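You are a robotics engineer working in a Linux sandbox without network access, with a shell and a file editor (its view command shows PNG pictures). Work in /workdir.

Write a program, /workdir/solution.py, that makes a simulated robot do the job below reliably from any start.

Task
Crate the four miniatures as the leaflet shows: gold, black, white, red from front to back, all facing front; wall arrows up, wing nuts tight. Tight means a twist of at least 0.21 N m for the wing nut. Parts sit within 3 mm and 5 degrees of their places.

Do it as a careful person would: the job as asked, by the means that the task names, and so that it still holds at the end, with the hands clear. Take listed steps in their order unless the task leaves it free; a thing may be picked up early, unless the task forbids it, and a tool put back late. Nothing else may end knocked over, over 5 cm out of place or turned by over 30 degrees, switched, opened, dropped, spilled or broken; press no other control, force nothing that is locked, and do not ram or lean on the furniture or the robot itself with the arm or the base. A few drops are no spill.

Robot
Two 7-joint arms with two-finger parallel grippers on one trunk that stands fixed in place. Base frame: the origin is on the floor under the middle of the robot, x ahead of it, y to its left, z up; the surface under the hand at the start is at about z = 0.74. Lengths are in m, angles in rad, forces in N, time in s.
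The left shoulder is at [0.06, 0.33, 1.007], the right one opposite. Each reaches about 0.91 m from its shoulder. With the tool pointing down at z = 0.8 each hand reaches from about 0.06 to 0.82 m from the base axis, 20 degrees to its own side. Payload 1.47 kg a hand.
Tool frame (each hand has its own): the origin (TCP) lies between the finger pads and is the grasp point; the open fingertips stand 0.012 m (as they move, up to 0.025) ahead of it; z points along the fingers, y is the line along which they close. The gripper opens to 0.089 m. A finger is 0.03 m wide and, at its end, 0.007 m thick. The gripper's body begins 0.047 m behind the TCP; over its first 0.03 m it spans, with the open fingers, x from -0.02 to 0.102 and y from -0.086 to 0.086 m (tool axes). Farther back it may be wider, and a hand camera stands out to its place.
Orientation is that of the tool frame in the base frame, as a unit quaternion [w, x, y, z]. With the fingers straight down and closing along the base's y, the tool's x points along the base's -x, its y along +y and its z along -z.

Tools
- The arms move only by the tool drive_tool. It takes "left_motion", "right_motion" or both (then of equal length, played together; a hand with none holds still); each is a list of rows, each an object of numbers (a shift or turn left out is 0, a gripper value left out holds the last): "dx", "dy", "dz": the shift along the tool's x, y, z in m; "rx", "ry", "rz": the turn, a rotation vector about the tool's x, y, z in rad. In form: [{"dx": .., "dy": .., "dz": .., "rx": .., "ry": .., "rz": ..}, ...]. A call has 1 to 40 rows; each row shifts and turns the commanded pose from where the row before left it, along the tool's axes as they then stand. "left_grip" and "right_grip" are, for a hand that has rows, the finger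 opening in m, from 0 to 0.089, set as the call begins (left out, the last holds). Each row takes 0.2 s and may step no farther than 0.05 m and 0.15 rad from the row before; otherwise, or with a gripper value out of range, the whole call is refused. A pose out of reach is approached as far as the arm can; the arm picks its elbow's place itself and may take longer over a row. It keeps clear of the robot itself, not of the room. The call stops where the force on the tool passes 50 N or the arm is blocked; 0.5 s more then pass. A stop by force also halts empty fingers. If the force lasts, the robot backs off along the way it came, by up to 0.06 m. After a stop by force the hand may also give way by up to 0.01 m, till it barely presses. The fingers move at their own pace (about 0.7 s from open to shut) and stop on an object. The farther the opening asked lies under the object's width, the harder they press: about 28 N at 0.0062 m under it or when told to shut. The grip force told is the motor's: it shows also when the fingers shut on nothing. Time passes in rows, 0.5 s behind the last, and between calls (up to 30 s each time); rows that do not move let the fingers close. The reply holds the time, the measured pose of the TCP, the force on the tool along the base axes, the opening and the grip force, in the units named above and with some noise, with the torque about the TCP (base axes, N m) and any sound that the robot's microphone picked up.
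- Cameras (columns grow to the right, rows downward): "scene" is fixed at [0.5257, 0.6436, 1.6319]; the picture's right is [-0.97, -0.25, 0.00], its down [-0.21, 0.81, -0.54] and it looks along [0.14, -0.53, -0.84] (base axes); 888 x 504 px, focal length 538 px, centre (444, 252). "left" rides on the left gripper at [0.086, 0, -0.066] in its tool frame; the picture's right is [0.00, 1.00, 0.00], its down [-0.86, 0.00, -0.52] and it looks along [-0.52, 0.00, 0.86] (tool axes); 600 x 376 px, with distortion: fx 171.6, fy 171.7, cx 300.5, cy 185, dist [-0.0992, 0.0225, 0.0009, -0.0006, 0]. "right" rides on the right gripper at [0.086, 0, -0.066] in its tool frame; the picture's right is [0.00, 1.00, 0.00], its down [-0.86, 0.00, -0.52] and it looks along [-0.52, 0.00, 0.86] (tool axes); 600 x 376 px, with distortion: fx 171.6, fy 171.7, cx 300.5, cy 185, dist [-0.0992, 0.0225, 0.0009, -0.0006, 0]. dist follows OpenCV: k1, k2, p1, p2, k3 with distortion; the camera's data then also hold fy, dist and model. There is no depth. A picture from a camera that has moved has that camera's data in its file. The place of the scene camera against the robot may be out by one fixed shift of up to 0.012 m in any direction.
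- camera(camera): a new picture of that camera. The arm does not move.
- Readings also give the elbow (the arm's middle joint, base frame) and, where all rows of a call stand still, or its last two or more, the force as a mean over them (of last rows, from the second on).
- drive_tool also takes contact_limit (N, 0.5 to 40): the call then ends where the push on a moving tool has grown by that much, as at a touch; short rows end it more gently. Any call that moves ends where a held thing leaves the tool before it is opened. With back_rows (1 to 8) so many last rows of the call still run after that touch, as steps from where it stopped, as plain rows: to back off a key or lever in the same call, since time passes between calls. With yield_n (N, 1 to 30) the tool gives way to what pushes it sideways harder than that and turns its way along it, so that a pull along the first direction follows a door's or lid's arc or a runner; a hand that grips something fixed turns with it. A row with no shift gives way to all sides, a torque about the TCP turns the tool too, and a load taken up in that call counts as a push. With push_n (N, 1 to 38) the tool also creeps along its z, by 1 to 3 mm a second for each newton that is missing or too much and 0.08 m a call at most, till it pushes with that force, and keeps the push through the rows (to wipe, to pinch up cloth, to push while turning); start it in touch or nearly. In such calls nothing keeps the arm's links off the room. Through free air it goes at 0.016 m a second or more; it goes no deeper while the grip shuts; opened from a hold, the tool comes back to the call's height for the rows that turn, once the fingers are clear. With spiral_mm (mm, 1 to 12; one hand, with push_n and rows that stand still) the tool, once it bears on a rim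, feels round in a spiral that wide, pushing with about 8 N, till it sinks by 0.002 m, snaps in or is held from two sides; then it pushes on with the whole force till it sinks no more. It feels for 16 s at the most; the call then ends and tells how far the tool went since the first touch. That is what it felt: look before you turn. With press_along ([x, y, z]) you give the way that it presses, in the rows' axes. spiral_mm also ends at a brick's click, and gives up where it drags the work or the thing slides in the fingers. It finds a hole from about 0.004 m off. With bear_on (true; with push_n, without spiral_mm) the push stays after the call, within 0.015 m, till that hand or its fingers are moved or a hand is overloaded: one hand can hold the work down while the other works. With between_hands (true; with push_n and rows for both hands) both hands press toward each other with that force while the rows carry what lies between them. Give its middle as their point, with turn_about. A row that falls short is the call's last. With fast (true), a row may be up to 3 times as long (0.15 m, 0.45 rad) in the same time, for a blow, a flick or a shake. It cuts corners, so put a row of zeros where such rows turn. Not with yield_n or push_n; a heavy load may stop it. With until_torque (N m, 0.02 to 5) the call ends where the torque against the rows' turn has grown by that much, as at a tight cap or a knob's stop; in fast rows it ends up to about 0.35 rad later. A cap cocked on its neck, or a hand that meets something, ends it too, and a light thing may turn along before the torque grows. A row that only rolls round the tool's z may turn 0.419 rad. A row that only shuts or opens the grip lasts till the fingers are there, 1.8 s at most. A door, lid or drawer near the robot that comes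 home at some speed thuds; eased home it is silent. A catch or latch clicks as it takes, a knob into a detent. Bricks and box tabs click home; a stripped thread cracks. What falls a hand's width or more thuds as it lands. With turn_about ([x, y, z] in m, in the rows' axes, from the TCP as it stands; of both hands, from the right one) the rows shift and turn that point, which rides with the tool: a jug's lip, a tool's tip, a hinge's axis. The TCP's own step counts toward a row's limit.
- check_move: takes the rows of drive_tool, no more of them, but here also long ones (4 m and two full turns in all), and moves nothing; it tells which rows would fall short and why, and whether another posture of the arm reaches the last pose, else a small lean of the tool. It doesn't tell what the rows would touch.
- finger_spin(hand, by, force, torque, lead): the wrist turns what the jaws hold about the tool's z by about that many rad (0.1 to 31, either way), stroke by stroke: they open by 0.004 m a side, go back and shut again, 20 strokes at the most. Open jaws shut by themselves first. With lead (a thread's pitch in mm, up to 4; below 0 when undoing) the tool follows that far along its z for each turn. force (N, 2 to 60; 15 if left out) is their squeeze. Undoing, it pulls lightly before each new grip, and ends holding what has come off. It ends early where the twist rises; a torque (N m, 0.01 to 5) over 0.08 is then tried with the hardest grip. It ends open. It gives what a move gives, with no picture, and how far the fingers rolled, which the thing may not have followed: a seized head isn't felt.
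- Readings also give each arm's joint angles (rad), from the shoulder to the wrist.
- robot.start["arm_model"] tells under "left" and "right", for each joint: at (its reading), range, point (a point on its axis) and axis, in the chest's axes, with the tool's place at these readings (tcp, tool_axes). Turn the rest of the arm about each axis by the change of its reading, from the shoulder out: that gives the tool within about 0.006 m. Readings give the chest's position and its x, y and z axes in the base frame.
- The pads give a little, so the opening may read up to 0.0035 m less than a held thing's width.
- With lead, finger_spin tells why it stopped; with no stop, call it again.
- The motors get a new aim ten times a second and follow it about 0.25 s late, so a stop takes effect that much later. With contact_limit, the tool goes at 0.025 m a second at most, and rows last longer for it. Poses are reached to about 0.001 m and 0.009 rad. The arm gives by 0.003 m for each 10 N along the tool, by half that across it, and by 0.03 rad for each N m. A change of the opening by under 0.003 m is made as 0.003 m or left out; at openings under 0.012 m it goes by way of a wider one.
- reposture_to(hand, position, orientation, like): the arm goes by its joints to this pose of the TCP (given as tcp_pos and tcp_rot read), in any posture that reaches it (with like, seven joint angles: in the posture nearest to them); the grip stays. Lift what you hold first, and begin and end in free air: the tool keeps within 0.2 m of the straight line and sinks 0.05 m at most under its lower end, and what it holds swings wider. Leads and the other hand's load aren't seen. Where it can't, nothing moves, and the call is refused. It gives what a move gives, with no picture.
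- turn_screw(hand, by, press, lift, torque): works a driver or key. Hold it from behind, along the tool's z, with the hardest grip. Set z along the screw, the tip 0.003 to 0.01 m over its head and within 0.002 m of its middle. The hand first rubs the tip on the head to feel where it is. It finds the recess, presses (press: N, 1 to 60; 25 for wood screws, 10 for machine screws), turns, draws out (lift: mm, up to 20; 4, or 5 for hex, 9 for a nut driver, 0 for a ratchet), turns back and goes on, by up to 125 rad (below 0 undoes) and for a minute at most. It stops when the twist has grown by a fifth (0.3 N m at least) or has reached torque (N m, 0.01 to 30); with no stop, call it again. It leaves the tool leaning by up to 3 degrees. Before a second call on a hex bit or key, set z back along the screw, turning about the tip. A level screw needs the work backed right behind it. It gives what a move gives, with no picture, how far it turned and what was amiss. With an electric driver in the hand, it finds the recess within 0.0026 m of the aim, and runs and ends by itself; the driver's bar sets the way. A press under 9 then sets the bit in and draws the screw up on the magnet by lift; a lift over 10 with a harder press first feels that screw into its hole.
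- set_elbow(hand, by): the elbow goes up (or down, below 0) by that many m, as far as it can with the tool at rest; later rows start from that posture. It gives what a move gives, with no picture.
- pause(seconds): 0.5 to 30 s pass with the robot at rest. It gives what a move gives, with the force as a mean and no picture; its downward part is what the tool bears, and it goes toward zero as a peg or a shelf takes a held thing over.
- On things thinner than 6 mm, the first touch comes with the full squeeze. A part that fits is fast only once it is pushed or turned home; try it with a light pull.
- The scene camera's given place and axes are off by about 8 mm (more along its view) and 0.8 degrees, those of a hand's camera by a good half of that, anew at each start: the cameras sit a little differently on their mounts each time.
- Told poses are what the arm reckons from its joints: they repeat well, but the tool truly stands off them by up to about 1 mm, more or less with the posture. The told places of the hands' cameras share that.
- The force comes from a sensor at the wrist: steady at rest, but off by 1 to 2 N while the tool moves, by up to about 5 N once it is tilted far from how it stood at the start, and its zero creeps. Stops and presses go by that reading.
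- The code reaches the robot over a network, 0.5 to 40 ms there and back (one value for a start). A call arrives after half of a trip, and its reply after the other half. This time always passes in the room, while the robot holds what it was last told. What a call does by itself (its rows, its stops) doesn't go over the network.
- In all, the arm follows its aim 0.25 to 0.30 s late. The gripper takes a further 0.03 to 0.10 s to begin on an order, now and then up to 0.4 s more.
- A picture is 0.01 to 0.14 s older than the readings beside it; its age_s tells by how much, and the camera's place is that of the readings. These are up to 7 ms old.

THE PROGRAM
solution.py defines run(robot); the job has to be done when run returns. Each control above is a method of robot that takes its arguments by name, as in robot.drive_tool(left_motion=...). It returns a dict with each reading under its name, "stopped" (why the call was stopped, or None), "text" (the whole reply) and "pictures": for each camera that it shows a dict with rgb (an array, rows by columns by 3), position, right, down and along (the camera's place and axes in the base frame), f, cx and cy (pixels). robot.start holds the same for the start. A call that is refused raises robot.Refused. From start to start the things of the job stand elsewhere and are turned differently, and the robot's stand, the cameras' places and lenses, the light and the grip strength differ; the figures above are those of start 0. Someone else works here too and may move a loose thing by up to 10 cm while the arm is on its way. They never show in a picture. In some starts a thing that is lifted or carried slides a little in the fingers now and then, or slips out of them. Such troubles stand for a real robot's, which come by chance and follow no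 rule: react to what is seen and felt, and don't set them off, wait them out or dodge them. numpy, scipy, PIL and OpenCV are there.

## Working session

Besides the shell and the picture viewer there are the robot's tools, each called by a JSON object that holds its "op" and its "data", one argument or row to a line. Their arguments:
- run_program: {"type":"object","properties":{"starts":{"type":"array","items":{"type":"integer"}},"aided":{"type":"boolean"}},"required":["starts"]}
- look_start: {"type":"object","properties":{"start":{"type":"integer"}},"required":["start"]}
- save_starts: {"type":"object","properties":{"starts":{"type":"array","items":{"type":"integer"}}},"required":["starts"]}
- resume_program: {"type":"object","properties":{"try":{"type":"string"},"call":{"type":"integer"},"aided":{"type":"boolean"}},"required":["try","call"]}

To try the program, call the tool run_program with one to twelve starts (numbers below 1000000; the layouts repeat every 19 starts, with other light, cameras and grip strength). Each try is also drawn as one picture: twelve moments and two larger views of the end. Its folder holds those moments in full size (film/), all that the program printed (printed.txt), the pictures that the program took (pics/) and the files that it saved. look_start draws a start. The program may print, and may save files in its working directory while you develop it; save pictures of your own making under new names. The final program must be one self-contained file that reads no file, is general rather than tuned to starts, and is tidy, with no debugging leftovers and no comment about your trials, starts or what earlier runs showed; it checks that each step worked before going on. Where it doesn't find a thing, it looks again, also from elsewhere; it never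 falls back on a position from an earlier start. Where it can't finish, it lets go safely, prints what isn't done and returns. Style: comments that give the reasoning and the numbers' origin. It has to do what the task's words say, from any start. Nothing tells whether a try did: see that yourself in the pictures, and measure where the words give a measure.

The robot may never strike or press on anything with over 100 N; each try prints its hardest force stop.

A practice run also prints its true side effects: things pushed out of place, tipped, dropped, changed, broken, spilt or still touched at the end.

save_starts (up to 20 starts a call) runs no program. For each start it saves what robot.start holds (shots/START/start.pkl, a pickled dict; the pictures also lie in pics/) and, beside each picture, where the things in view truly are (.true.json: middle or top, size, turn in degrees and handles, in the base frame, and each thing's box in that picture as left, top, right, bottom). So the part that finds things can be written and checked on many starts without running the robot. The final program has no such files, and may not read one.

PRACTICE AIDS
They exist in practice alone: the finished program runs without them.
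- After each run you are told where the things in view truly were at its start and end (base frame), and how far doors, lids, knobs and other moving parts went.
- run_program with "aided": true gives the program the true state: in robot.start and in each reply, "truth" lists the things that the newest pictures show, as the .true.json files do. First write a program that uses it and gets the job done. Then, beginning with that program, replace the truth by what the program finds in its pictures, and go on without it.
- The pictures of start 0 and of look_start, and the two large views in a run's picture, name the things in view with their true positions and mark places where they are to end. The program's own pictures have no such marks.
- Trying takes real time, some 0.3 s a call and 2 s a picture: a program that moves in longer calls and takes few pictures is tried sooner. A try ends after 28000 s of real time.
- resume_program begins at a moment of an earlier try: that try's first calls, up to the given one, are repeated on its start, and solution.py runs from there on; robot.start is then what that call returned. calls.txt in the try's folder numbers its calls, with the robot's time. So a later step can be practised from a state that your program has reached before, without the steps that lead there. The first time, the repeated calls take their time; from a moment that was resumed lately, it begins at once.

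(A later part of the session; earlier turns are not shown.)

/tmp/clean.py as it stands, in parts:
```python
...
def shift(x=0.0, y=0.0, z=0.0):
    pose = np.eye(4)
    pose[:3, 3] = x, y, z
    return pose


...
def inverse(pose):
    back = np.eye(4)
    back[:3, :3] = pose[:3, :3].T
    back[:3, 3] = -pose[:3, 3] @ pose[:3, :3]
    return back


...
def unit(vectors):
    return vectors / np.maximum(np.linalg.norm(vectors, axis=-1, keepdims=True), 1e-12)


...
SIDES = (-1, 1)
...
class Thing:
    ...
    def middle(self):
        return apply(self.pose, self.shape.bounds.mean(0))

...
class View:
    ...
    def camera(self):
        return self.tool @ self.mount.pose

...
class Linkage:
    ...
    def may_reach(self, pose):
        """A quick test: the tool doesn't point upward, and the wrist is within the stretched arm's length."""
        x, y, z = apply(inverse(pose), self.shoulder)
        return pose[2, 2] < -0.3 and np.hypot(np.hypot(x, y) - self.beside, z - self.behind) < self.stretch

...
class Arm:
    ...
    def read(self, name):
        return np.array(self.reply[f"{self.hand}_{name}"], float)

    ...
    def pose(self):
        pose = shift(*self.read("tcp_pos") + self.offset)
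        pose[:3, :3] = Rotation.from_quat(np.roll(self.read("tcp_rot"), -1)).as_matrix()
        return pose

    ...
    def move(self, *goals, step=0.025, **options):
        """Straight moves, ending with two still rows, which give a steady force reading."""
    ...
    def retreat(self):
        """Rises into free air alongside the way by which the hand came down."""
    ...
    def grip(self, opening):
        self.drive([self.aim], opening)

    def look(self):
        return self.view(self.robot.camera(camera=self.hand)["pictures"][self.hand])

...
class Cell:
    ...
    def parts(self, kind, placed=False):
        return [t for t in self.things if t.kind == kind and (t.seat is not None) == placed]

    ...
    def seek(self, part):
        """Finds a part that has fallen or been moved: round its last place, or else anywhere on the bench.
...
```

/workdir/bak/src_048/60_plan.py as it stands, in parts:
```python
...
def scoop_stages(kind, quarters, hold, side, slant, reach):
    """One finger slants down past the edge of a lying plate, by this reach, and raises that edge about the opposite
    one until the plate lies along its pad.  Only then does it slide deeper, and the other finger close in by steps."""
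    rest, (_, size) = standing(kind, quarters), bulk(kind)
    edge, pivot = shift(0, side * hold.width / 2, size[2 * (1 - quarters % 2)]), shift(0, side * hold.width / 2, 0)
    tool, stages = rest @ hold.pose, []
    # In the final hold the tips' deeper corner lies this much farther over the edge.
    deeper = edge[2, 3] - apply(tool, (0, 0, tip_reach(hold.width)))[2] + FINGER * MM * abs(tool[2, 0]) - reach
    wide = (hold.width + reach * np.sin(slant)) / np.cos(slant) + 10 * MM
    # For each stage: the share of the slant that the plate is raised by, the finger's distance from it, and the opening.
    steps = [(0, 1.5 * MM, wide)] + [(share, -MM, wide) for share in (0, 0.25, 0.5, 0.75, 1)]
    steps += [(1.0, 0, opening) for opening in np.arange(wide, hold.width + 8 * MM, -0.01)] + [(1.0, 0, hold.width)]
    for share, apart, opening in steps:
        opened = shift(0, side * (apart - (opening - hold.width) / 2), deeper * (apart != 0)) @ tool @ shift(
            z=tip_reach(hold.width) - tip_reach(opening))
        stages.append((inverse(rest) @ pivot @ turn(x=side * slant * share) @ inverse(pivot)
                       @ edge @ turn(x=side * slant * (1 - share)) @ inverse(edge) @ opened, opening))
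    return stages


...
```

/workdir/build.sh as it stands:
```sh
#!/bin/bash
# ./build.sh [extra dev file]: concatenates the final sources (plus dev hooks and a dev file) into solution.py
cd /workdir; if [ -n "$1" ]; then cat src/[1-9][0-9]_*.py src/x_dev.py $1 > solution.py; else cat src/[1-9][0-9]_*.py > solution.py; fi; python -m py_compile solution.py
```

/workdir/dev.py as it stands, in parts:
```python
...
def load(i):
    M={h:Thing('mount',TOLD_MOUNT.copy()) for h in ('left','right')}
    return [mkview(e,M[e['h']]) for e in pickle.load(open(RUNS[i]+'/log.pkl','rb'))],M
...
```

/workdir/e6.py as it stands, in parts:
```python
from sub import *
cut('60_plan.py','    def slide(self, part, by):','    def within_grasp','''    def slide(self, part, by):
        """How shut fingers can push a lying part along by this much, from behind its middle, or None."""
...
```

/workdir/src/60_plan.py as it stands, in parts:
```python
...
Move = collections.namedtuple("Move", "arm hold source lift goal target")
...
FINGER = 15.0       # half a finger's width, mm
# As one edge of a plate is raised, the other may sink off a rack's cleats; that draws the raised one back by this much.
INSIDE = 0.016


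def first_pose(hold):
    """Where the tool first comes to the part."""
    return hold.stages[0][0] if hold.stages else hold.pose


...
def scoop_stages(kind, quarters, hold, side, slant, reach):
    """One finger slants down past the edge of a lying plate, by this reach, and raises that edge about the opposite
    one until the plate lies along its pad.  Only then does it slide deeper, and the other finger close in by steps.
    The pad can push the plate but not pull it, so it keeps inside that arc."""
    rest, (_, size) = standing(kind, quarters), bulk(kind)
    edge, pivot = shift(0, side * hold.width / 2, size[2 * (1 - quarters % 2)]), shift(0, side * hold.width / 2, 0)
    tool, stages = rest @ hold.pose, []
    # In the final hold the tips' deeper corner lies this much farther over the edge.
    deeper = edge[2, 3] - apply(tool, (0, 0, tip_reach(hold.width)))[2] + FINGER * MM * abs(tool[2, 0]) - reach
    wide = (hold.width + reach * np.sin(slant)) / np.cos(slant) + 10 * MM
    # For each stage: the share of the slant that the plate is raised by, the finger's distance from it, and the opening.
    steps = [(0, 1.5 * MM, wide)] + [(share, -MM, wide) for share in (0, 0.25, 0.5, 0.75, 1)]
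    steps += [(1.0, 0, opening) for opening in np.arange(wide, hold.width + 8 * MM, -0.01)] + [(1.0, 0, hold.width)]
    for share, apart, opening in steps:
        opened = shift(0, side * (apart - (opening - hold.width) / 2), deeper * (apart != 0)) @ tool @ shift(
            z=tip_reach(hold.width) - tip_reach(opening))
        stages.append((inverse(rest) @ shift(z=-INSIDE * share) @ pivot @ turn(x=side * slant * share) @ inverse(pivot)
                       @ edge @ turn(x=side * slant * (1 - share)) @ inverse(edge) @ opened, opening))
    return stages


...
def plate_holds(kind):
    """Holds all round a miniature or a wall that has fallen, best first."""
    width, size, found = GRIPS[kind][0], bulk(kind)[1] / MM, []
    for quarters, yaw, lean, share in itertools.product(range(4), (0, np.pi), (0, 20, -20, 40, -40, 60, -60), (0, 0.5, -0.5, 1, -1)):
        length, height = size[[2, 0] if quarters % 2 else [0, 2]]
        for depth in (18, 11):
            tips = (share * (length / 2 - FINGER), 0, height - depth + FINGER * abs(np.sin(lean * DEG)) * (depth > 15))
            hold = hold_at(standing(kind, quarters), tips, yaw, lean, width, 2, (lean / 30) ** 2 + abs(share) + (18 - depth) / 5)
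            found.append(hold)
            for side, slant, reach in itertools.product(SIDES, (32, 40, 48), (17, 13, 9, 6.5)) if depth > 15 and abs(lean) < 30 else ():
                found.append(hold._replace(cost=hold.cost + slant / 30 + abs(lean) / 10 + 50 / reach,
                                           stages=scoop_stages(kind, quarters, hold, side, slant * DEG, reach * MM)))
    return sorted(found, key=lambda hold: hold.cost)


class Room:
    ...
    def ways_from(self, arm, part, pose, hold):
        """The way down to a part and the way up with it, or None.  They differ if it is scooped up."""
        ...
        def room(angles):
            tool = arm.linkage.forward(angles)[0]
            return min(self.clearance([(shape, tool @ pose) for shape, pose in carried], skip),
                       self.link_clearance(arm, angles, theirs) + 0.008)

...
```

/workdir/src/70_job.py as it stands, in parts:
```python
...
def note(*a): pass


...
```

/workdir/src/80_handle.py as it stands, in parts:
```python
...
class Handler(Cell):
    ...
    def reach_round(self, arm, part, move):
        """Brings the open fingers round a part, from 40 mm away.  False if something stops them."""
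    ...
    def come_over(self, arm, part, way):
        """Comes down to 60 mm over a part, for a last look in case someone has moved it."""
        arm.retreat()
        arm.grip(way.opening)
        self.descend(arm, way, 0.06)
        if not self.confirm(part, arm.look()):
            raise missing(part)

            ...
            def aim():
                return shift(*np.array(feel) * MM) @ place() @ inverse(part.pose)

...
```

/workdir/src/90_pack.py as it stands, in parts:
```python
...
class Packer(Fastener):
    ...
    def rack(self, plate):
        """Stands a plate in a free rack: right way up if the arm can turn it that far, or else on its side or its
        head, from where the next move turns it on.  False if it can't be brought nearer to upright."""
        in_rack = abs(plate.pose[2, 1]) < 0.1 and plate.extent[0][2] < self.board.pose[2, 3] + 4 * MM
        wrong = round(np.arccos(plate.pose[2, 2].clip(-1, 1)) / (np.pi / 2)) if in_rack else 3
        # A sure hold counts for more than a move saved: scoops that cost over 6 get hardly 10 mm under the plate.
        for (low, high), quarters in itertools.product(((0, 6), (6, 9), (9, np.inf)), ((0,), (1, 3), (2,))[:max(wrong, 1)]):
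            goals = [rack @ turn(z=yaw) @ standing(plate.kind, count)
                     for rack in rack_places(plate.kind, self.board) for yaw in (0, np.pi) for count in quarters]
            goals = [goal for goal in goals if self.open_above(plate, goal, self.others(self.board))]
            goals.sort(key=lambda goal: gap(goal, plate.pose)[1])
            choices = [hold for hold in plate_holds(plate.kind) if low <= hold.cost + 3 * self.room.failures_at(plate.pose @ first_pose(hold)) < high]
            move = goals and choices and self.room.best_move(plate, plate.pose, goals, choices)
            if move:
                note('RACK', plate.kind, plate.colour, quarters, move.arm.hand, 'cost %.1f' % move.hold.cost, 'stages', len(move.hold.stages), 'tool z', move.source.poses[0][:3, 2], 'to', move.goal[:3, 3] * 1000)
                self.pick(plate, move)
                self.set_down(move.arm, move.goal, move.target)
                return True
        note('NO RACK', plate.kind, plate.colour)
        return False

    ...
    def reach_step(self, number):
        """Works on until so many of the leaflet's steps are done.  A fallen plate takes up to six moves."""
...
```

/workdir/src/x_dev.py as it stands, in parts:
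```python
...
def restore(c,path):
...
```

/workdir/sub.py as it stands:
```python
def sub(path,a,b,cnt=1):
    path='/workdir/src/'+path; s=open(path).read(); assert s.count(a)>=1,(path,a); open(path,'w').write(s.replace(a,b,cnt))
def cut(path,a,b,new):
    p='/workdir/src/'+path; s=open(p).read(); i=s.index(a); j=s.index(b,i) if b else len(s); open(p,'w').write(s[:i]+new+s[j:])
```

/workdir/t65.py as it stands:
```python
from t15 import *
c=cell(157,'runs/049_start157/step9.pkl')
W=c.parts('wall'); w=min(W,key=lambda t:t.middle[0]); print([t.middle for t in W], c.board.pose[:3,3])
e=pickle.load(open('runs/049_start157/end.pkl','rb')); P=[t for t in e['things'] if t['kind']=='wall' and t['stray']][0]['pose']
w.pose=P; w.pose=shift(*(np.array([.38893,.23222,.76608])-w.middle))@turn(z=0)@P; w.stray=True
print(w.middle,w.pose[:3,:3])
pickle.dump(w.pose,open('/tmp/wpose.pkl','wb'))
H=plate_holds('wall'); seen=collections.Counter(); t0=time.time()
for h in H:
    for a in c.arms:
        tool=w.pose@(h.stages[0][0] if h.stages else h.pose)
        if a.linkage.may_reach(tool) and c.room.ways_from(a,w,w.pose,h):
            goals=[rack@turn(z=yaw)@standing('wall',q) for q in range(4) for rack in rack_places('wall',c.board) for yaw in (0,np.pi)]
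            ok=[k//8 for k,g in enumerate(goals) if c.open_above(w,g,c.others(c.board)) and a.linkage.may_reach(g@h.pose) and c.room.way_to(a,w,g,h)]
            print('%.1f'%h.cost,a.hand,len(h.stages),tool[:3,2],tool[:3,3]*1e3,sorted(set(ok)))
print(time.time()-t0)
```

```bash
cd /workdir && sed -n 90,330p src/90_pack.py
```

```text
            return False
        # A long part keeps its course only if it is pushed square on.
        bearings = np.arange(8) * np.pi / 4 if part.kind == "nut" else yaw_of(before) + np.arange(4) * np.pi / 2
        for distance, bearing in itertools.product((0.03, 0.06, 0.1), bearings):
            by = turn(z=bearing)[:3, 0] * distance
            part.pose = shift(*by) @ before
            inside = (apply(inverse(self.board.pose), part.middle)[:2] > np.add(self.edges, 0.03)).all()
            if inside and not (on_board and overhangs(part, self.board)):
                # The more room it gets the better, up to 20 mm; then the shorter the way.
                room = self.room.clearance([(part.shape, shift(z=3 * MM) @ part.pose)], [part, self.board, self.room.fixtures[0]], 0.02)
                found.append((distance - 4 * room, by))
        for _, by in sorted(found, key=lambda f: f[0]):
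            part.pose = before
            slide = self.room.slide(part, by)
            part.pose = shift(*by) @ before
            if slide and self.room.within_grasp(part):
                part.pose, part.slides = before, part.slides + 1
                note('SLIDE', part.kind, slide.arm.hand, part.middle * 1000, by * 1000, slide.way.poses[0][:3, 2])
                self.shove(part, slide, by)
                return True
        part.pose = before
        note('NO SLIDE', part.kind)
        return False

    def clear_round(self, part):
        """Takes away a neighbour of a part that no hand can get at: a loose one, or a packed one of the same kind.
        Each is moved only once for its sake.  False if there is none to move."""
        skin = apply(part.pose, part.shape.skin)
        zones = [self.surroundings(0, 52), Thing("zone", shift(*part.middle), Shape([box(*[(-130, 130)] * 3, drawn=False)]))]
        for other in sorted(self.others(part), key=lambda other: other.distance(skin)):
            loose = other.kind in LOOSE_PARTS and other.seat is None
            if (loose or other.seat is not None and other.kind == part.kind != "nut") and part not in other.made_way:
                if other.distance(skin) < (0.1 if loose else 0.04):
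                    other.made_way.append(part)
                    if self.rack(other) if other.kind in RACK_DEPTH else self.set_aside([other], zones):
                        return True
        return False

    def pull_needed(self):
        """How much nearer the crate has to come for an upright hand to reach all studs."""
        def reached(pull):
            # 60 mm over the stud and 15 mm farther out leave room for the approach.
            studs = apply(shift(0.015 - pull) @ self.crate.pose, [(STUD * x * MM, STUD * y * MM, 0.24) for x, y in CORNERS])
            return all(any(arm.linkage.may_reach(pointing_down(stud, 0)) for arm in self.arms) for stud in studs)

        return next(filter(reached, np.arange(0, 0.12, 0.01)), 0.12)

    def stays_in_reach(self, part, pose):
        """Whether a blue comb or a batten can be taken from this pose to its seats when its turn comes:
        with the miniatures in the crate, or with the crate drawn near and walled in."""
        if part.kind == "nut":
            return True
        now, walled = self.crate.pose, part.kind == "batten"
        filling = box((-89, 89), (-89, 89), (0, POST_TOP - 3)) if walled else box((-55, 55), (-66, 66), (0, FLOOR + COMB_BACK + FRAME_HEIGHT))
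        self.arrange([self.crate], [shift(-self.pull_needed() * walled) @ now])
        self.things.append(Thing("fixture", self.crate.pose, Shape([filling])))
        reached = all(self.plan(part, pose, step) for step in LEAFLET if step.kind == part.kind)
        self.things.pop()
        self.arrange([self.crate], [now])
        return reached

    def make_room(self):
        """Clears away what is in the crate's path, and what its contents would put out of the gripper's reach."""
        pull = self.pull_needed()
        note('PULL', pull)
        for part in self.parts("blue comb") + self.parts("batten") + self.parts("nut"):
            self.recover()
            # The gripper's body is 52 mm wide to each side, and a nut may have to be taken from any side.
            zone = self.surroundings(pull, 60 if part.kind == "nut" else 10)
            in_path = part.kind != "blue comb" and zone.distance(apply(part.pose, part.shape.skin)) < 0
            if in_path or not self.stays_in_reach(part, part.pose):
                if part.kind == "nut":
                    self.stand_up(part)
                self.set_aside([part], [zone], self.stays_in_reach)

    def draw_near(self):
        if self.pull_needed():
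            self.drag(self.parts("wall", True)[0], shift(-self.pull_needed()) @ self.crate.pose)

    def push_home(self, home):
        """Slides the shut crate back to where it stood, by the lid's handle."""
        self.follow_crate(self.look_at(self.nearer_arm(self.crate.middle), self.crate.middle, 0.26, 0))
        for _ in range(2):
            distance, angle = gap(self.crate.pose, home)
            note('HOME', as_six(inverse(home) @ self.crate.pose) * 1000)
            if distance > 2.5 * MM or angle > 1.5 * DEG:
                self.drag(self.parts("lid", True)[0], home)
        note('HOME', as_six(inverse(home) @ self.crate.pose) * 1000)

    def sits_well(self, part, seat):
        """The task allows 3 mm and 5 degrees; a measurement is good to about 0.7 mm and 1 degree."""
        distance, angle = self.misplaced(part, seat)
        note('   PLACED', part.kind, 'off %.1f mm %.1f deg' % (distance * 1000, angle / DEG), part.middle * 1000)
        return distance < 2.5 * MM and angle < 4 * DEG

    def off_centre(self, part, seat):
        """Nothing guides a miniature or a blue comb across the crate.  Returns how far it should be slid,
        or 0 if it is within half the tolerance, or too far out to be in its slots."""
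        aside = (seat - part.seat)[1, 3]
        return aside if part.kind in ("miniature", "blue comb") and 1.5 * MM < abs(aside) < 6 * MM else 0

    def make_sure(self, part, move, seat):
        """One pair of pictures can mislead; three more from other sides decide whether a part sits well."""
        for left in (2, 1, 0):
            seen = self.measure(part, [view for yaw in (60, 0, -60) for view in self.look_at(move.arm, part.middle, 0.22, yaw)])
            if not (seen and left and self.off_centre(part, seat)):
                break
            self.ease_over(part, move, self.off_centre(part, seat))
        if not (seen and self.sits_well(part, seat)):
            part.seat = None
            raise missing(part)

    def install(self, part, move, step):
        """Puts a part in a step's seat."""
        note('MOVE', step.kind, step.colour, move.arm.hand, 'cost %.1f' % move.hold.cost, 'lean %d' % np.degrees(np.arccos(-move.hold.pose[2, 2])), 'open %.3f %.3f' % (move.source.opening, move.target.opening), len(move.source.poses), len(move.target.poses), 'from', part.middle * 1000)
        raised, entry = shift(z=LET_GO[part.kind] * MM), (ENTRY[part.kind] - LET_GO[part.kind]) * MM
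        seat, part.step = inverse(raised @ self.crate.pose) @ move.goal, step
        # A batten that has swung lets a fingertip meet the lid first; 8 mm short it is on both studs, and drops home.
        enough = 8 * MM if part.kind == "batten" else min(3 * MM, 0.6 * entry)
        self.pick(part, move)
        if not self.insert(move.arm, move.target, lambda: raised @ self.crate.pose @ self.allowance(part.kind, seat), entry, enough):
            raise Trouble(f"the {part.kind} doesn't go in")
        if part.kind == "nut":
            self.start_thread(move.arm, part, seat)
        elif not (self.leave(part, move, seat) and self.sits_well(part, seat)) or self.off_centre(part, seat):
            self.make_sure(part, move, seat)
        if part.kind in ("lid", "batten"):      # they lie flat on their seats, and the fingers come within 2 mm of them
            part.seat = flat(*part.seat[:2, 3], seat[2, 3], yaw_of(part.seat))
            self.arrange()

    def advance(self, steps):
        """Makes one move toward doing these steps, which are of one kind and may be done in any order."""
        strays = [t for t in self.things if t.stray]
        for part, step in itertools.product(strays, steps):
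            # One that slipped just over its seat may have dropped home.
            if (part.kind, part.colour) == step[:2] and part.kind != "nut" and any(self.sits_well(part, seat) for seat in self.variants(step)):
                part.seat, part.step, part.stray = inverse(self.crate.pose) @ part.pose, step, False
                return
        if any(remedy(part) for remedy in (self.rescue, self.work_free, self.clear_round) for part in strays):
            return
        for step in steps:
            parts = [part for part in self.parts(step.kind) if part.colour == step.colour and not part.stray]
            for part in parts:
                if part.kind == "nut" and self.stand_up(part):
                    return
                move = self.plan(part, part.pose, step)
                if move:
                    return self.install(part, move, step)
            if parts and step.kind in LOOSE_PARTS and self.set_aside(
                    parts, [self.surroundings(0, 52)], lambda part, spot: self.plan(part, spot, step)):
                return
        # Perhaps they don't lie as they were seen to: that is made sure of before anything is moved for their sake, and after.
        kind = steps[0].kind
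        parts = self.parts(kind)
        if not (all(part.sought for part in parts) and any(remedy(part) for remedy in (self.work_free, self.clear_round) for part in parts)):
            for part in parts:
                part.lost = True
            if len(parts) < len(steps):
                self.find_loose([], {kind: LOOSE_PARTS[kind]})
            raise Trouble(f"no {kind} can be brought to its place")

    def recover(self):
        """Puts down what is still held, and finds what has gone astray."""
        for arm in self.arms:
            if arm.held:
                self.set_down(arm, *arm.held.refuge)
        for part in [t for t in self.things if t.lost]:
            self.doubt_neighbours(part, self.seek(part))
        for part in [t for t in self.things if t.lost]:
            self.seek(part)

    def persist(self, action, *arguments):
        """Tries something up to six times."""
        for left in range(5, -1, -1):
            try:
                self.recover()
                return action(*arguments)
            except Trouble as trouble:
                note('TROUBLE', trouble, self.left.reply['stopped'], [a.opening for a in self.arms])
                if not left:
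                    raise
                print(f"Trying again: {trouble}.")

    def reach_step(self, number):
        """Works on until so many of the leaflet's steps are done.  A fallen plate takes up to six moves."""
        for _ in range(16):
            steps = self.pending()
            if len(LEAFLET) - len(steps) >= number:
                return
            self.persist(self.advance, [step for step in steps if step.kind == steps[0].kind])
        raise Trouble(f"the {steps[0].kind} keeps going astray")

    def pack(self):
        self.refine(self.survey(), self.touch_mat())
        note('SAVE', 'survey')
        self.fill(self.crate.pose)

    def fill(self, home):
        for number in range(len(LEAFLET)):
            if number in (2, 8):        # before the first miniature, and before the first wall
                self.persist(self.make_room)
            if number == 9:
                self.persist(self.draw_near)
            self.reach_step(number + 1)
            for nut in self.parts("nut", True):
                if not nut.tight:
                    self.persist(self.screw_down, nut)
            note('SAVE', 'step%d' % number)
        self.persist(self.push_home, home)

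    def empty_hands(self):
        """Puts down what is still held: where it came from, or else straight under the hand."""
        for arm in self.arms:
            try:
                if arm.held:
                    self.set_down(arm, *arm.held.refuge)
            finally:
                if arm.held:
                    arm.move(shift(z=self.board.pose[2, 3] - arm.aim[2, 3]) @ arm.aim, step=4 * MM, contact_limit=4)
                    self.release(arm, arm.opening + 0.014)

    def undone(self):
        counts = collections.Counter(step.kind for step in self.pending())
        counts["nut to be tightened"] = sum(not nut.tight for nut in self.parts("nut", True))
        return ", ".join(f"{count} x {kind}" for kind, count in counts.items() if count) or "sliding the crate back"


def run(robot):
    packer = Packer(robot)
    note('CELL', packer)
    # Whatever goes wrong, the hands are emptied and taken clear.
    try:
        packer.pack()
        print("The crate is packed and shut.")
    except Exception as trouble:
        note(traceback.format_exc())
        print(f"Stopped: {trouble}.  Not done: {packer.undone()}.")
    for action in [packer.empty_hands] + [functools.partial(packer.go, arm, arm.park) for arm in packer.arms]:
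        try:
            action()
        except Exception as trouble:
```

```bash
cd /workdir && python - <<'E'
from sub import *
sub('60_plan.py',"""# As one edge of a plate is raised, the other may sink off a rack's cleats; that draws the raised one back by this much.
INSIDE = 0.016
""","")
sub('60_plan.py',"""close in by steps.
    The pad can push the plate but not pull it, so it keeps inside that arc.\"\"\"""","""close in by steps.\"\"\"""")
sub('60_plan.py',"inverse(rest) @ shift(z=-INSIDE * share) @ pivot","inverse(rest) @ pivot")
sub('60_plan.py',"""            for side, slant, reach in itertools.product(SIDES, (32, 40, 48), (17, 13, 9, 6.5)) if depth > 15 and abs(lean) < 30 else ():
                found.append(hold._replace(cost=hold.cost + slant / 30 + abs(lean) / 10 + 50 / reach,""","""            # A steep finger is a wedge: it pushes the plate away, unless something stops that.
            for side, slant, reach in itertools.product(SIDES, (32, 37, 42, 48), (17, 13, 9, 6.5)) if depth > 15 and abs(lean) < 30 else ():
                found.append(hold._replace(cost=hold.cost + (slant / 32) ** 4 + abs(lean) / 10 + 50 / reach,""")
sub('90_pack.py',"# A sure hold counts for more than a move saved: scoops that cost over 6 get hardly 10 mm under the plate.","# A sure hold counts for more than a move saved: scoops that cost over 6 are steep, or get hardly 10 mm under the plate.")
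E
./build.sh; sed -i "s/print('%.1f'%h.cost,a.hand,len(h.stages),/print('%.1f'%h.cost,a.hand,'slant %.0f'%np.degrees(np.arccos(abs(tool[2,1]))),len(h.stages),/" t65.py; timeout 500 python t65.py 2>&1 | tail -50
```

```text
9.5 right slant 36 8 [ 0.71  0.4  -0.59] [317.05 191.53 780.28] []
9.5 left slant 36 8 [ 0.71  0.4  -0.59] [317.05 191.53 780.28] [3]
9.5 right slant 36 8 [ 0.71  0.4  -0.59] [317.05 191.53 780.28] []
10.3 right slant 36 9 [ 0.83  0.07 -0.55] [322.67 180.97 781.8 ] [2]
10.6 left slant 47 9 [ 0.6   0.33 -0.73] [323.81 195.39 781.99] [3]
10.6 right slant 47 9 [ 0.6   0.33 -0.73] [323.81 195.39 781.99] []
10.6 left slant 47 9 [ 0.6   0.33 -0.73] [323.81 195.39 781.99] [3]
10.7 left slant 41 8 [ 0.66  0.37 -0.65] [318.88 192.58 781.57] [3]
10.7 right slant 41 8 [ 0.66  0.37 -0.65] [318.88 192.58 781.57] []
10.7 left slant 41 8 [ 0.66  0.37 -0.65] [318.88 192.58 781.57] [3]
11.1 left slant 47 9 [ 0.6   0.33 -0.73] [333.94 177.57 782.2 ] [3]
11.1 right slant 47 9 [ 0.6   0.33 -0.73] [333.94 177.57 782.2 ] []
11.1 left slant 47 9 [ 0.6   0.33 -0.73] [333.94 177.57 782.2 ] [3]
11.2 left slant 41 8 [ 0.66  0.37 -0.65] [329.01 174.76 781.78] [3]
11.2 right slant 41 8 [ 0.66  0.37 -0.65] [329.01 174.76 781.78] []
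11.2 left slant 41 8 [ 0.66  0.37 -0.65] [329.01 174.76 781.78] [3]
11.5 right slant 41 9 [ 0.79  0.05 -0.61] [324.73 182.14 783.25] [2]
12.0 right slant 41 9 [ 0.79  0.05 -0.61] [334.86 164.32 783.45] []
12.4 right slant 36 8 [ 0.83  0.07 -0.55] [320.4  179.7  782.52] [2]
12.8 left slant 47 9 [ 0.6   0.33 -0.73] [321.38 194.02 782.94] [3]
12.8 right slant 47 9 [ 0.6   0.33 -0.73] [321.38 194.02 782.94] []
12.8 left slant 47 9 [ 0.6   0.33 -0.73] [321.38 194.02 782.94] [3]
13.1 left slant 47 9 [ 0.39  0.61 -0.69] [325.82 186.81 784.73] [3]
13.1 left slant 47 9 [ 0.39  0.61 -0.69] [325.82 186.81 784.73] [0, 3]
13.3 right slant 47 9 [ 0.6   0.33 -0.73] [311.25 211.84 782.73] []
13.3 left slant 47 9 [ 0.6   0.33 -0.73] [331.51 176.2  783.15] [3]
13.3 right slant 47 9 [ 0.6   0.33 -0.73] [331.51 176.2  783.15] []
13.3 left slant 47 9 [ 0.6   0.33 -0.73] [311.25 211.84 782.73] [3]
13.3 left slant 47 9 [ 0.6   0.33 -0.73] [331.51 176.2  783.15] [3]
13.6 left slant 47 9 [ 0.39  0.61 -0.69] [315.69 204.63 784.52] [3]
13.6 left slant 47 9 [ 0.39  0.61 -0.69] [335.95 168.99 784.93] [0, 3]
13.6 right slant 47 9 [ 0.73  0.01 -0.68] [327.57 183.73 784.76] [2]
13.6 left slant 47 9 [ 0.39  0.61 -0.69] [315.69 204.63 784.52] [0, 3]
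13.6 left slant 47 9 [ 0.39  0.61 -0.69] [335.95 168.99 784.93] [0, 3]
13.6 right slant 41 8 [ 0.79  0.05 -0.61] [322.39 180.84 784.07] [2]
14.1 left slant 49 9 [-0.36 -0.61 -0.71] [430.87 313.22 787.26] [1, 2]
14.1 left slant 49 9 [-0.36 -0.61 -0.71] [430.87 313.22 787.26] [1, 2]
14.1 right slant 47 9 [ 0.73  0.01 -0.68] [337.7  165.91 784.97] []
14.1 right slant 41 8 [ 0.79  0.05 -0.61] [332.52 163.02 784.27] []
15.2 left slant 47 9 [ 0.39  0.61 -0.69] [323.41 185.41 785.67] [3]
15.2 left slant 47 9 [ 0.39  0.61 -0.69] [323.41 185.41 785.67] [0, 3]
15.7 left slant 47 9 [ 0.39  0.61 -0.69] [313.28 203.23 785.47] [3]
15.7 left slant 47 9 [ 0.39  0.61 -0.69] [333.54 167.59 785.88] [0, 3]
15.7 right slant 47 9 [ 0.73  0.01 -0.68] [325.13 182.4  785.71] [2]
15.7 left slant 47 9 [ 0.39  0.61 -0.69] [313.28 203.23 785.47] [0, 3]
15.7 left slant 47 9 [ 0.39  0.61 -0.69] [333.54 167.59 785.88] [0, 3]
16.2 left slant 49 9 [-0.36 -0.61 -0.71] [433.23 314.62 788.32] [1, 2]
16.2 left slant 49 9 [-0.36 -0.61 -0.71] [433.23 314.62 788.32] [1, 2]
16.2 right slant 47 9 [ 0.73  0.01 -0.68] [335.26 164.57 785.91] []
26.380276441574097
```

```bash
cd /workdir && python - <<'E'
from sub import *
sub('90_pack.py','''        """Tries something up to six times."""
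        for left in range(5, -1, -1):''','''        """Tries something up to eight times."""
        for left in range(7, -1, -1):''')
E
cat > src/x31.py <<'E'

def run(robot):
    for n in ('left','right','scene'): robot.start['pictures'][n]=robot.camera(camera=n)['pictures'][n]
    c=Packer(robot); note('CELL',c); restore(c,'/workdir/runs/049_start157/step9.pkl')
    for a in c.arms: a.offset=np.zeros(3); a.aim=a.pose; a.parked=False
    w=min(c.parts('wall'),key=lambda t:t.middle[0]); w.pose=pickle.load(open('/tmp/wpose.pkl','rb')); w.stray=True
    w.lost=True
    try:
        c.reach_step(11)
    except Exception: note(traceback.format_exc())
E
./build.sh src/x31.py
```

```text
(no output)
```

{"op": "resume_program", "data": {
  "try": "049_start157",
  "call": 509
}}

```text
start 157: the program ran to its end; ended at 1636 s after 245 calls; force stops 0; side effects: none; picture: runs/053_start157/film.png
truly, at the start (base frame, m): gold framed miniature middle [0.467, 0.27, 0.794], turned -90.0 degrees; crate wall middle [0.547, 0.435, 0.805], turned -90.0 degrees; black framed miniature middle [0.307, 0.27, 0.794], turned -90.0 degrees; crate wall middle [0.467, 0.435, 0.805], turned -90.0 degrees; white framed miniature middle [0.547, 0.27, 0.794], turned -90.0 degrees; crate wall middle [0.387, 0.435, 0.805], turned -90.0 degrees; red framed miniature middle [0.387, 0.27, 0.794], turned -90.0 degrees; crate wall middle [0.307, 0.435, 0.805], turned -90.0 degrees; black foam comb middle [0.356, 0.002, 0.762], turned 11.0 degrees; blue foam comb middle [0.507, -0.05, 0.761], turned -90.0 degrees; lid batten middle [0.344, 0.193, 0.755], turned -2.0 degrees; black foam comb middle [0.245, -0.308, 0.759], turned 165.0 degrees; blue foam comb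 middle [0.583, -0.114, 0.761], turned -113.0 degrees; lid batten middle [0.297, 0.085, 0.755], turned 0.0 degrees; crate lid middle [0.48, -0.302, 0.763], turned 125.0 degrees; wing nut middle [0.327, -0.17, 0.758], turned 0.0 degrees
truly, at the end (base frame, m): gold framed miniature middle [0.438, 0.085, 0.826], turned -90.0 degrees; crate wall middle [0.547, 0.435, 0.805], turned -90.0 degrees; black framed miniature middle [0.47, 0.085, 0.826], turned -90.0 degrees; crate wall middle [0.44, 0.248, 0.765], turned 19.0 degrees; white framed miniature middle [0.502, 0.086, 0.826], turned -90.0 degrees; crate wall middle [0.561, 0.084, 0.827], turned -90.0 degrees; red framed miniature middle [0.534, 0.085, 0.826], turned -90.0 degrees; crate wall middle [0.408, 0.085, 0.827], turned -90.0 degrees; black foam comb middle [0.486, 0.125, 0.784], turned -90.0 degrees; blue foam comb middle [0.485, 0.045, 0.869], turned -90.0 degrees; lid batten middle [0.369, -0.016, 0.755], turned 0.0 degrees; black foam comb middle [0.486, 0.045, 0.784], turned 90.0 degrees; blue foam comb middle [0.486, 0.126, 0.869], turned -89.0 degrees; lid batten middle [0.297, 0.085, 0.755], turned 0.0 degrees; crate lid middle [0.48, -0.302, 0.763], turned 125.0 degrees; wing nut middle [0.327, -0.17, 0.758], turned 0.0 degrees
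Trying again: the wall is not where it should be.
Trying again: the wall is not where it should be.
Trying again: the wall is not where it should be.
Trying again: the wall is not where it should be.
Trying again: the wall is not where it should be.
Trying again: the wall is not where it should be.
Trying again: the wall is not where it should be.
```

```bash
cd /workdir; grep -E "RACK|SEEK|seek|shut|down|TROUBLE" runs/053_start157/log.txt | cut -c1-220 | head -70
```

```text
1073.8 cpu 19.5 RACK wall None (1, 3) left cost 7.3 stages 9 tool z [ 0.72  0.35 -0.59] to [306.13 490.9  821.63]
1110.5 cpu 19.6    down [-0.74 -0.33  1.74  0.12  3.57 -0.08] [-0.6 -1.1  1.1] stopped in row 8 (left hand): the force on the tool changed by as much as was asked; the commanded pose now lies on the row's line, as far al
1128.3 cpu 19.7    shut 0.0 [-0.8 -1.6  0.6] 19.5
1131.6 cpu 19.7 TROUBLE the wall is not where it should be None [0.0228, 0.0399]
1145.2 cpu 33.1 RACK wall None (1, 3) left cost 8.5 stages 9 tool z [ 0.68  0.32 -0.66] to [306.13 490.9  821.63]
1181.6 cpu 33.2    down [-0.68  0.47 -1.39  1.16 -2.42  0.93] [-0.4 -1.2  1.6] None q3 -0.06
1200.1 cpu 33.3    shut 0.0 [-0.1 -1.1  1. ] 19.3
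1203.2 cpu 33.3 TROUBLE the wall is not where it should be None [0.0248, 0.0399]
1219.4 cpu 53.9 RACK wall None (0,) left cost 13.1 stages 9 tool z [ 0.42  0.59 -0.69] to [306.17 434.9  748.63]
1256.7 cpu 54.0    down [-0.2  -0.99  0.86  1.32  3.29 -0.23] [-0.5 -1.8  2. ] None q3 -0.02
1277.0 cpu 54.0    shut 0.0 [-0.7 -1.2  1.3] 19.3
1280.2 cpu 54.0 TROUBLE the wall is not where it should be None [0.0281, 0.0399]
1292.8 cpu 74.4 RACK wall None (0,) left cost 15.7 stages 9 tool z [ 0.4   0.6  -0.69] to [306.17 434.9  748.63]
1329.7 cpu 74.4    down [ 0.67 -0.46  0.94 -2.55  2.03 -2.94] [-0.2 -1.6  1.6] None q3 -0.02
1349.8 cpu 74.5    shut 0.0 [-0.7 -1.8  1.1] 20.3
1353.1 cpu 74.5 TROUBLE the wall is not where it should be None [0.0248, 0.0399]
1365.1 cpu 96.0 RACK wall None (1, 3) left cost 9.4 stages 9 tool z [-0.57 -0.32 -0.76] to [306.13 490.9  821.63]
1403.3 cpu 96.1    down [ 0.38 -0.63 -0.76 -0.78  1.67 -1.6 ] [ 0.  -1.9  1. ] None q3 -0.02
1423.2 cpu 96.1    shut 0.0 [-0.5 -1.7  0.6] 19.2
1426.8 cpu 96.2 TROUBLE the wall is not where it should be None [0.032, 0.0399]
1441.1 cpu117.0 RACK wall None (0,) left cost 13.6 stages 9 tool z [ 0.42  0.58 -0.69] to [306.17 434.9  748.63]
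1478.6 cpu117.0    down [ 0.68  0.18  1.44 -0.78 -3.28  3.19] [-0.5 -1.5  1.4] None q3 -0.02
1498.9 cpu117.1    shut 0.0 [ 0.  -1.5  1.4] 19.2
1502.4 cpu117.1 TROUBLE the wall is not where it should be None [0.0281, 0.0399]
1514.9 cpu132.5 RACK wall None (1, 3) left cost 8.5 stages 9 tool z [ 0.68  0.32 -0.65] to [306.13 490.9  821.63]
1547.5 cpu132.6    down [ 0.59  0.31 -0.36 -2.89  1.63 -3.25] [-0.3 -1.5  1.9] None q3 0.03
1566.0 cpu132.6    shut 0.0 [-0.4 -1.4  1.6] 19.4
1569.1 cpu132.6 TROUBLE the wall is not where it should be None [0.0248, 0.0399]
1582.9 cpu150.1 RACK wall None (1, 3) left cost 8.6 stages 9 tool z [ 0.04 -0.83 -0.56] to [306.13 490.9  821.63]
1616.0 cpu150.2    down [ 0.67 -0.75  1.18 -4.41  0.14  1.65] [-0.2 -1.4  1.4] None q3 0.01
1632.5 cpu150.3    shut 0.0 [ 0.2 -1.6  1.5] 19.4
1636.0 cpu150.3 TROUBLE the wall is not where it should be None [0.0261, 0.0399]
```

```bash
cd /workdir && grep -n -A34 "    def move(self" src/50_*.py | cut -d- -f2- | head -60; grep -n -A16 "    def grip(self" src/50_*.py | cut -d- -f2-
cat > src/x31.py <<'E'

def run(robot):
    for n in ('left','right','scene'): robot.start['pictures'][n]=robot.camera(camera=n)['pictures'][n]
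    c=Packer(robot); note('CELL',c); restore(c,'/workdir/runs/049_start157/step9.pkl')
    for a in c.arms: a.offset=np.zeros(3); a.aim=a.pose; a.parked=False
    w=min(c.parts('wall'),key=lambda t:t.middle[0]); w.pose=pickle.load(open('/tmp/wpose.pkl','rb')); w.stray=True
    arm=c.left
    for k,(ins,lo,hi) in enumerate([(0,0,99),(.01,9.3,9.45),(0,9.3,9.45),(.01,0,99)]):
      try:
        c.seek(w)
        for h in [h for h in plate_holds('wall') if lo<=h.cost<hi]:
            ways=arm.linkage.may_reach(w.pose@first_pose(h)) and c.room.ways_from(arm,w,w.pose,h)
            if ways: break
        else: note('TRIAL',k,'no hold'); continue
        m=Move(arm,h._replace(stages=h.stages[:1]),*ways,None,None); w.move=m; p0=w.middle
        c.come_over(arm,w,m.source); ok=c.reach_round(arm,w,m)
        first=w.pose@first_pose(h); fwd=unit(first[:3,2]*(1,1,0))
        P=[shift(*fwd*ins*min(i,4)/4)@w.pose@p for i,(p,o) in enumerate(h.stages[1:7])]
        arm.move(*P,step=.03); f=arm.read('contact_force'); arm.grip(0)
        note('TRIAL',k,ins,'cost %.2f'%h.cost,first[:3,2],p0*1e3,ok,'opening %.1f'%(arm.opening*1e3),f,arm.read('contact_force'),arm.read('moment'))
        arm.look()
        if arm.opening>.003:
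            arm.move(shift(z=.02)@arm.aim,step=.005); note('TRIAL lifted',arm.opening,arm.read('contact_force'),arm.read('moment')); arm.move(shift(z=-.02)@arm.aim,step=.005,contact_limit=5)
        arm.grip(h.stages[0][1])
        arm.move(*P[::-1],first,step=.02)
        arm.move(arm.aim@shift(z=-.03),step=.005); arm.retreat()
      except Exception: note(traceback.format_exc())
E
./build.sh src/x31.py
```

```text
(no output)
```

{"op": "resume_program", "data": {
  "try": "049_start157",
  "call": 509
}}

```text
start 157: the program ran to its end; ended at 1238 s after 75 calls; force stops 0; side effects: none; picture: runs/054_start157/film.png
truly, at the start (base frame, m): gold framed miniature middle [0.467, 0.27, 0.794], turned -90.0 degrees; crate wall middle [0.547, 0.435, 0.805], turned -90.0 degrees; black framed miniature middle [0.307, 0.27, 0.794], turned -90.0 degrees; crate wall middle [0.467, 0.435, 0.805], turned -90.0 degrees; white framed miniature middle [0.547, 0.27, 0.794], turned -90.0 degrees; crate wall middle [0.387, 0.435, 0.805], turned -90.0 degrees; red framed miniature middle [0.387, 0.27, 0.794], turned -90.0 degrees; crate wall middle [0.307, 0.435, 0.805], turned -90.0 degrees; black foam comb middle [0.356, 0.002, 0.762], turned 11.0 degrees; blue foam comb middle [0.507, -0.05, 0.761], turned -90.0 degrees; lid batten middle [0.344, 0.193, 0.755], turned -2.0 degrees; black foam comb middle [0.245, -0.308, 0.759], turned 165.0 degrees; blue foam comb middle [0.583, -0.114, 0.761], turned -113.0 degrees; lid batten middle [0.297, 0.085, 0.755], turned 0.0 degrees; crate lid middle [0.48, -0.302, 0.763], turned 125.0 degrees; wing nut middle [0.327, -0.17, 0.758], turned 0.0 degrees
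truly, at the end (base frame, m): gold framed miniature middle [0.438, 0.085, 0.826], turned -90.0 degrees; crate wall middle [0.547, 0.435, 0.805], turned -90.0 degrees; black framed miniature middle [0.47, 0.085, 0.826], turned -90.0 degrees; crate wall middle [0.443, 0.275, 0.765], turned 20.0 degrees; white framed miniature middle [0.502, 0.086, 0.826], turned -90.0 degrees; crate wall middle [0.561, 0.084, 0.827], turned -90.0 degrees; red framed miniature middle [0.534, 0.085, 0.826], turned -90.0 degrees; crate wall middle [0.408, 0.085, 0.827], turned -90.0 degrees; black foam comb middle [0.486, 0.125, 0.784], turned -90.0 degrees; blue foam comb middle [0.485, 0.045, 0.869], turned -90.0 degrees; lid batten middle [0.369, -0.016, 0.755], turned 0.0 degrees; black foam comb middle [0.486, 0.045, 0.784], turned 90.0 degrees; blue foam comb middle [0.486, 0.126, 0.869], turned -89.0 degrees; lid batten middle [0.297, 0.085, 0.755], turned 0.0 degrees; crate lid middle [0.48, -0.302, 0.763], turned 125.0 degrees; wing nut middle [0.327, -0.17, 0.758], turned 0.0 degrees
```

```bash
cd /workdir; grep -E "TRIAL|Error" runs/054_start157/log.txt | cut -c1-220; ls src; grep -n -A30 "    def move(self" src/*.py | cut -d- -f3- | head -50; grep -n -A14 "    def grip(self" src/*.py | cut -d- -f3-
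```

```text
1113.0 cpu 14.4 TRIAL 0 0 cost 7.34 [ 0.73  0.34 -0.59] [388.62 233.12 766.22] True opening 5.0 [-0.9 -1.3  1.2] [-0.7 -1.5  1.5] [0.07 0.1  0.15]
1115.1 cpu 14.4 TRIAL lifted 0.005 [-0.3 -1.2  0.4] [0.06 0.08 0.12]
1141.3 cpu 27.1 TRIAL 1 no hold
1164.1 cpu 39.8 TRIAL 2 no hold
1226.1 cpu 53.5 TRIAL 3 0.01 cost 8.52 [ 0.68  0.33 -0.66] [406.25 243.54 766.37] True opening 0.0 [-0.3 -1.7  1.8] [-0.7 -1.5  1.6] [0.08 0.07 0.14]
10_geometry.py
20_shapes.py
30_fit.py
40_arm.py
50_find.py
55_locate.py
60_plan.py
65_leaflet.py
70_job.py
80_handle.py
90_pack.py
x1.py
x10.py
x11.py
x12.py
x12b.py
x13.py
x14.py
x15.py
x16.py
x17.py
x18.py
x19.py
x2.py
x20.py
x21.py
x22.py
x23.py
x24.py
x25.py
x26.py
x27.py
x28.py
x29.py
x3.py
x30.py
x31.py
x4.py
x5.py
x6.py
x7.py
x8.py
x9.py
x_base.py
x_dev.py
src/40_arm.py:184:    def move(self, *goals, step=0.025, **options):
        """Straight moves, ending with two still rows, which give a steady force reading."""
        poses = [self.aim]
        for goal in goals:
            start = poses[-1]
            distance, angle = gap(start, goal)
            count = int(max(distance / step, angle / 0.1)) + 1
            poses += [between(start, goal, (k + 1) / count) for k in range(count)]
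        return self.drive(poses[1:] + [poses[-1]] * 2, **options)

    def retreat(self):
        """Rises into free air alongside the way by which the hand came down."""
        passed = [pose for pose in self.exit if pose[2, 3] < self.aim[2, 3] + 5 * MM] or self.exit[:1]
        goals = [shift(*pose[:2, 3] - passed[-1][:2, 3], pose[2, 3] - self.aim[2, 3]) @ self.aim
                 for pose in self.exit[len(passed):]]
        self.exit = []
        if goals:
            self.move(*goals, step=0.015)

    def roll(self, angle, step=0.4, **options):
        """Turns the tool about its own z, clockwise as seen from the wrist."""
        count = int(abs(angle) / step) + 1
        poses = [self.aim @ turn(z=angle * (k + 1) / count) for k in range(count)]
        return self.drive(poses + [poses[-1]] * 2, **options)

    def centre(self, goal):
        """Brings the tool to a pose as exactly as it goes: the joints settle in steps of about 1 mm,
        but are read finely.  Returns the shift of the aim that this took."""
        extra = np.zeros(3)
        for _ in range(5):
            if not self.move(shift(*extra) @ goal):
src/40_arm.py:240:    def grip(self, opening):
        self.drive([self.aim], opening)

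    def look(self):
        return self.view(self.robot.camera(camera=self.hand)["pictures"][self.hand])

    def view(self, picture):
        camera = shift(*picture["position"])
        axes = np.array([picture[k] for k in ("right", "down", "along")]).T
        camera[:3, :3] = Rotation.from_matrix(axes).as_matrix()
        tool = camera @ inverse(self.told)
        change = tool[:3, 3] - self.pose[:3, 3]
        self.offset, self.aim = self.offset + change, shift(*change) @ self.aim
        return View(picture, self.hand, self.mount, tool, self.opening)
```

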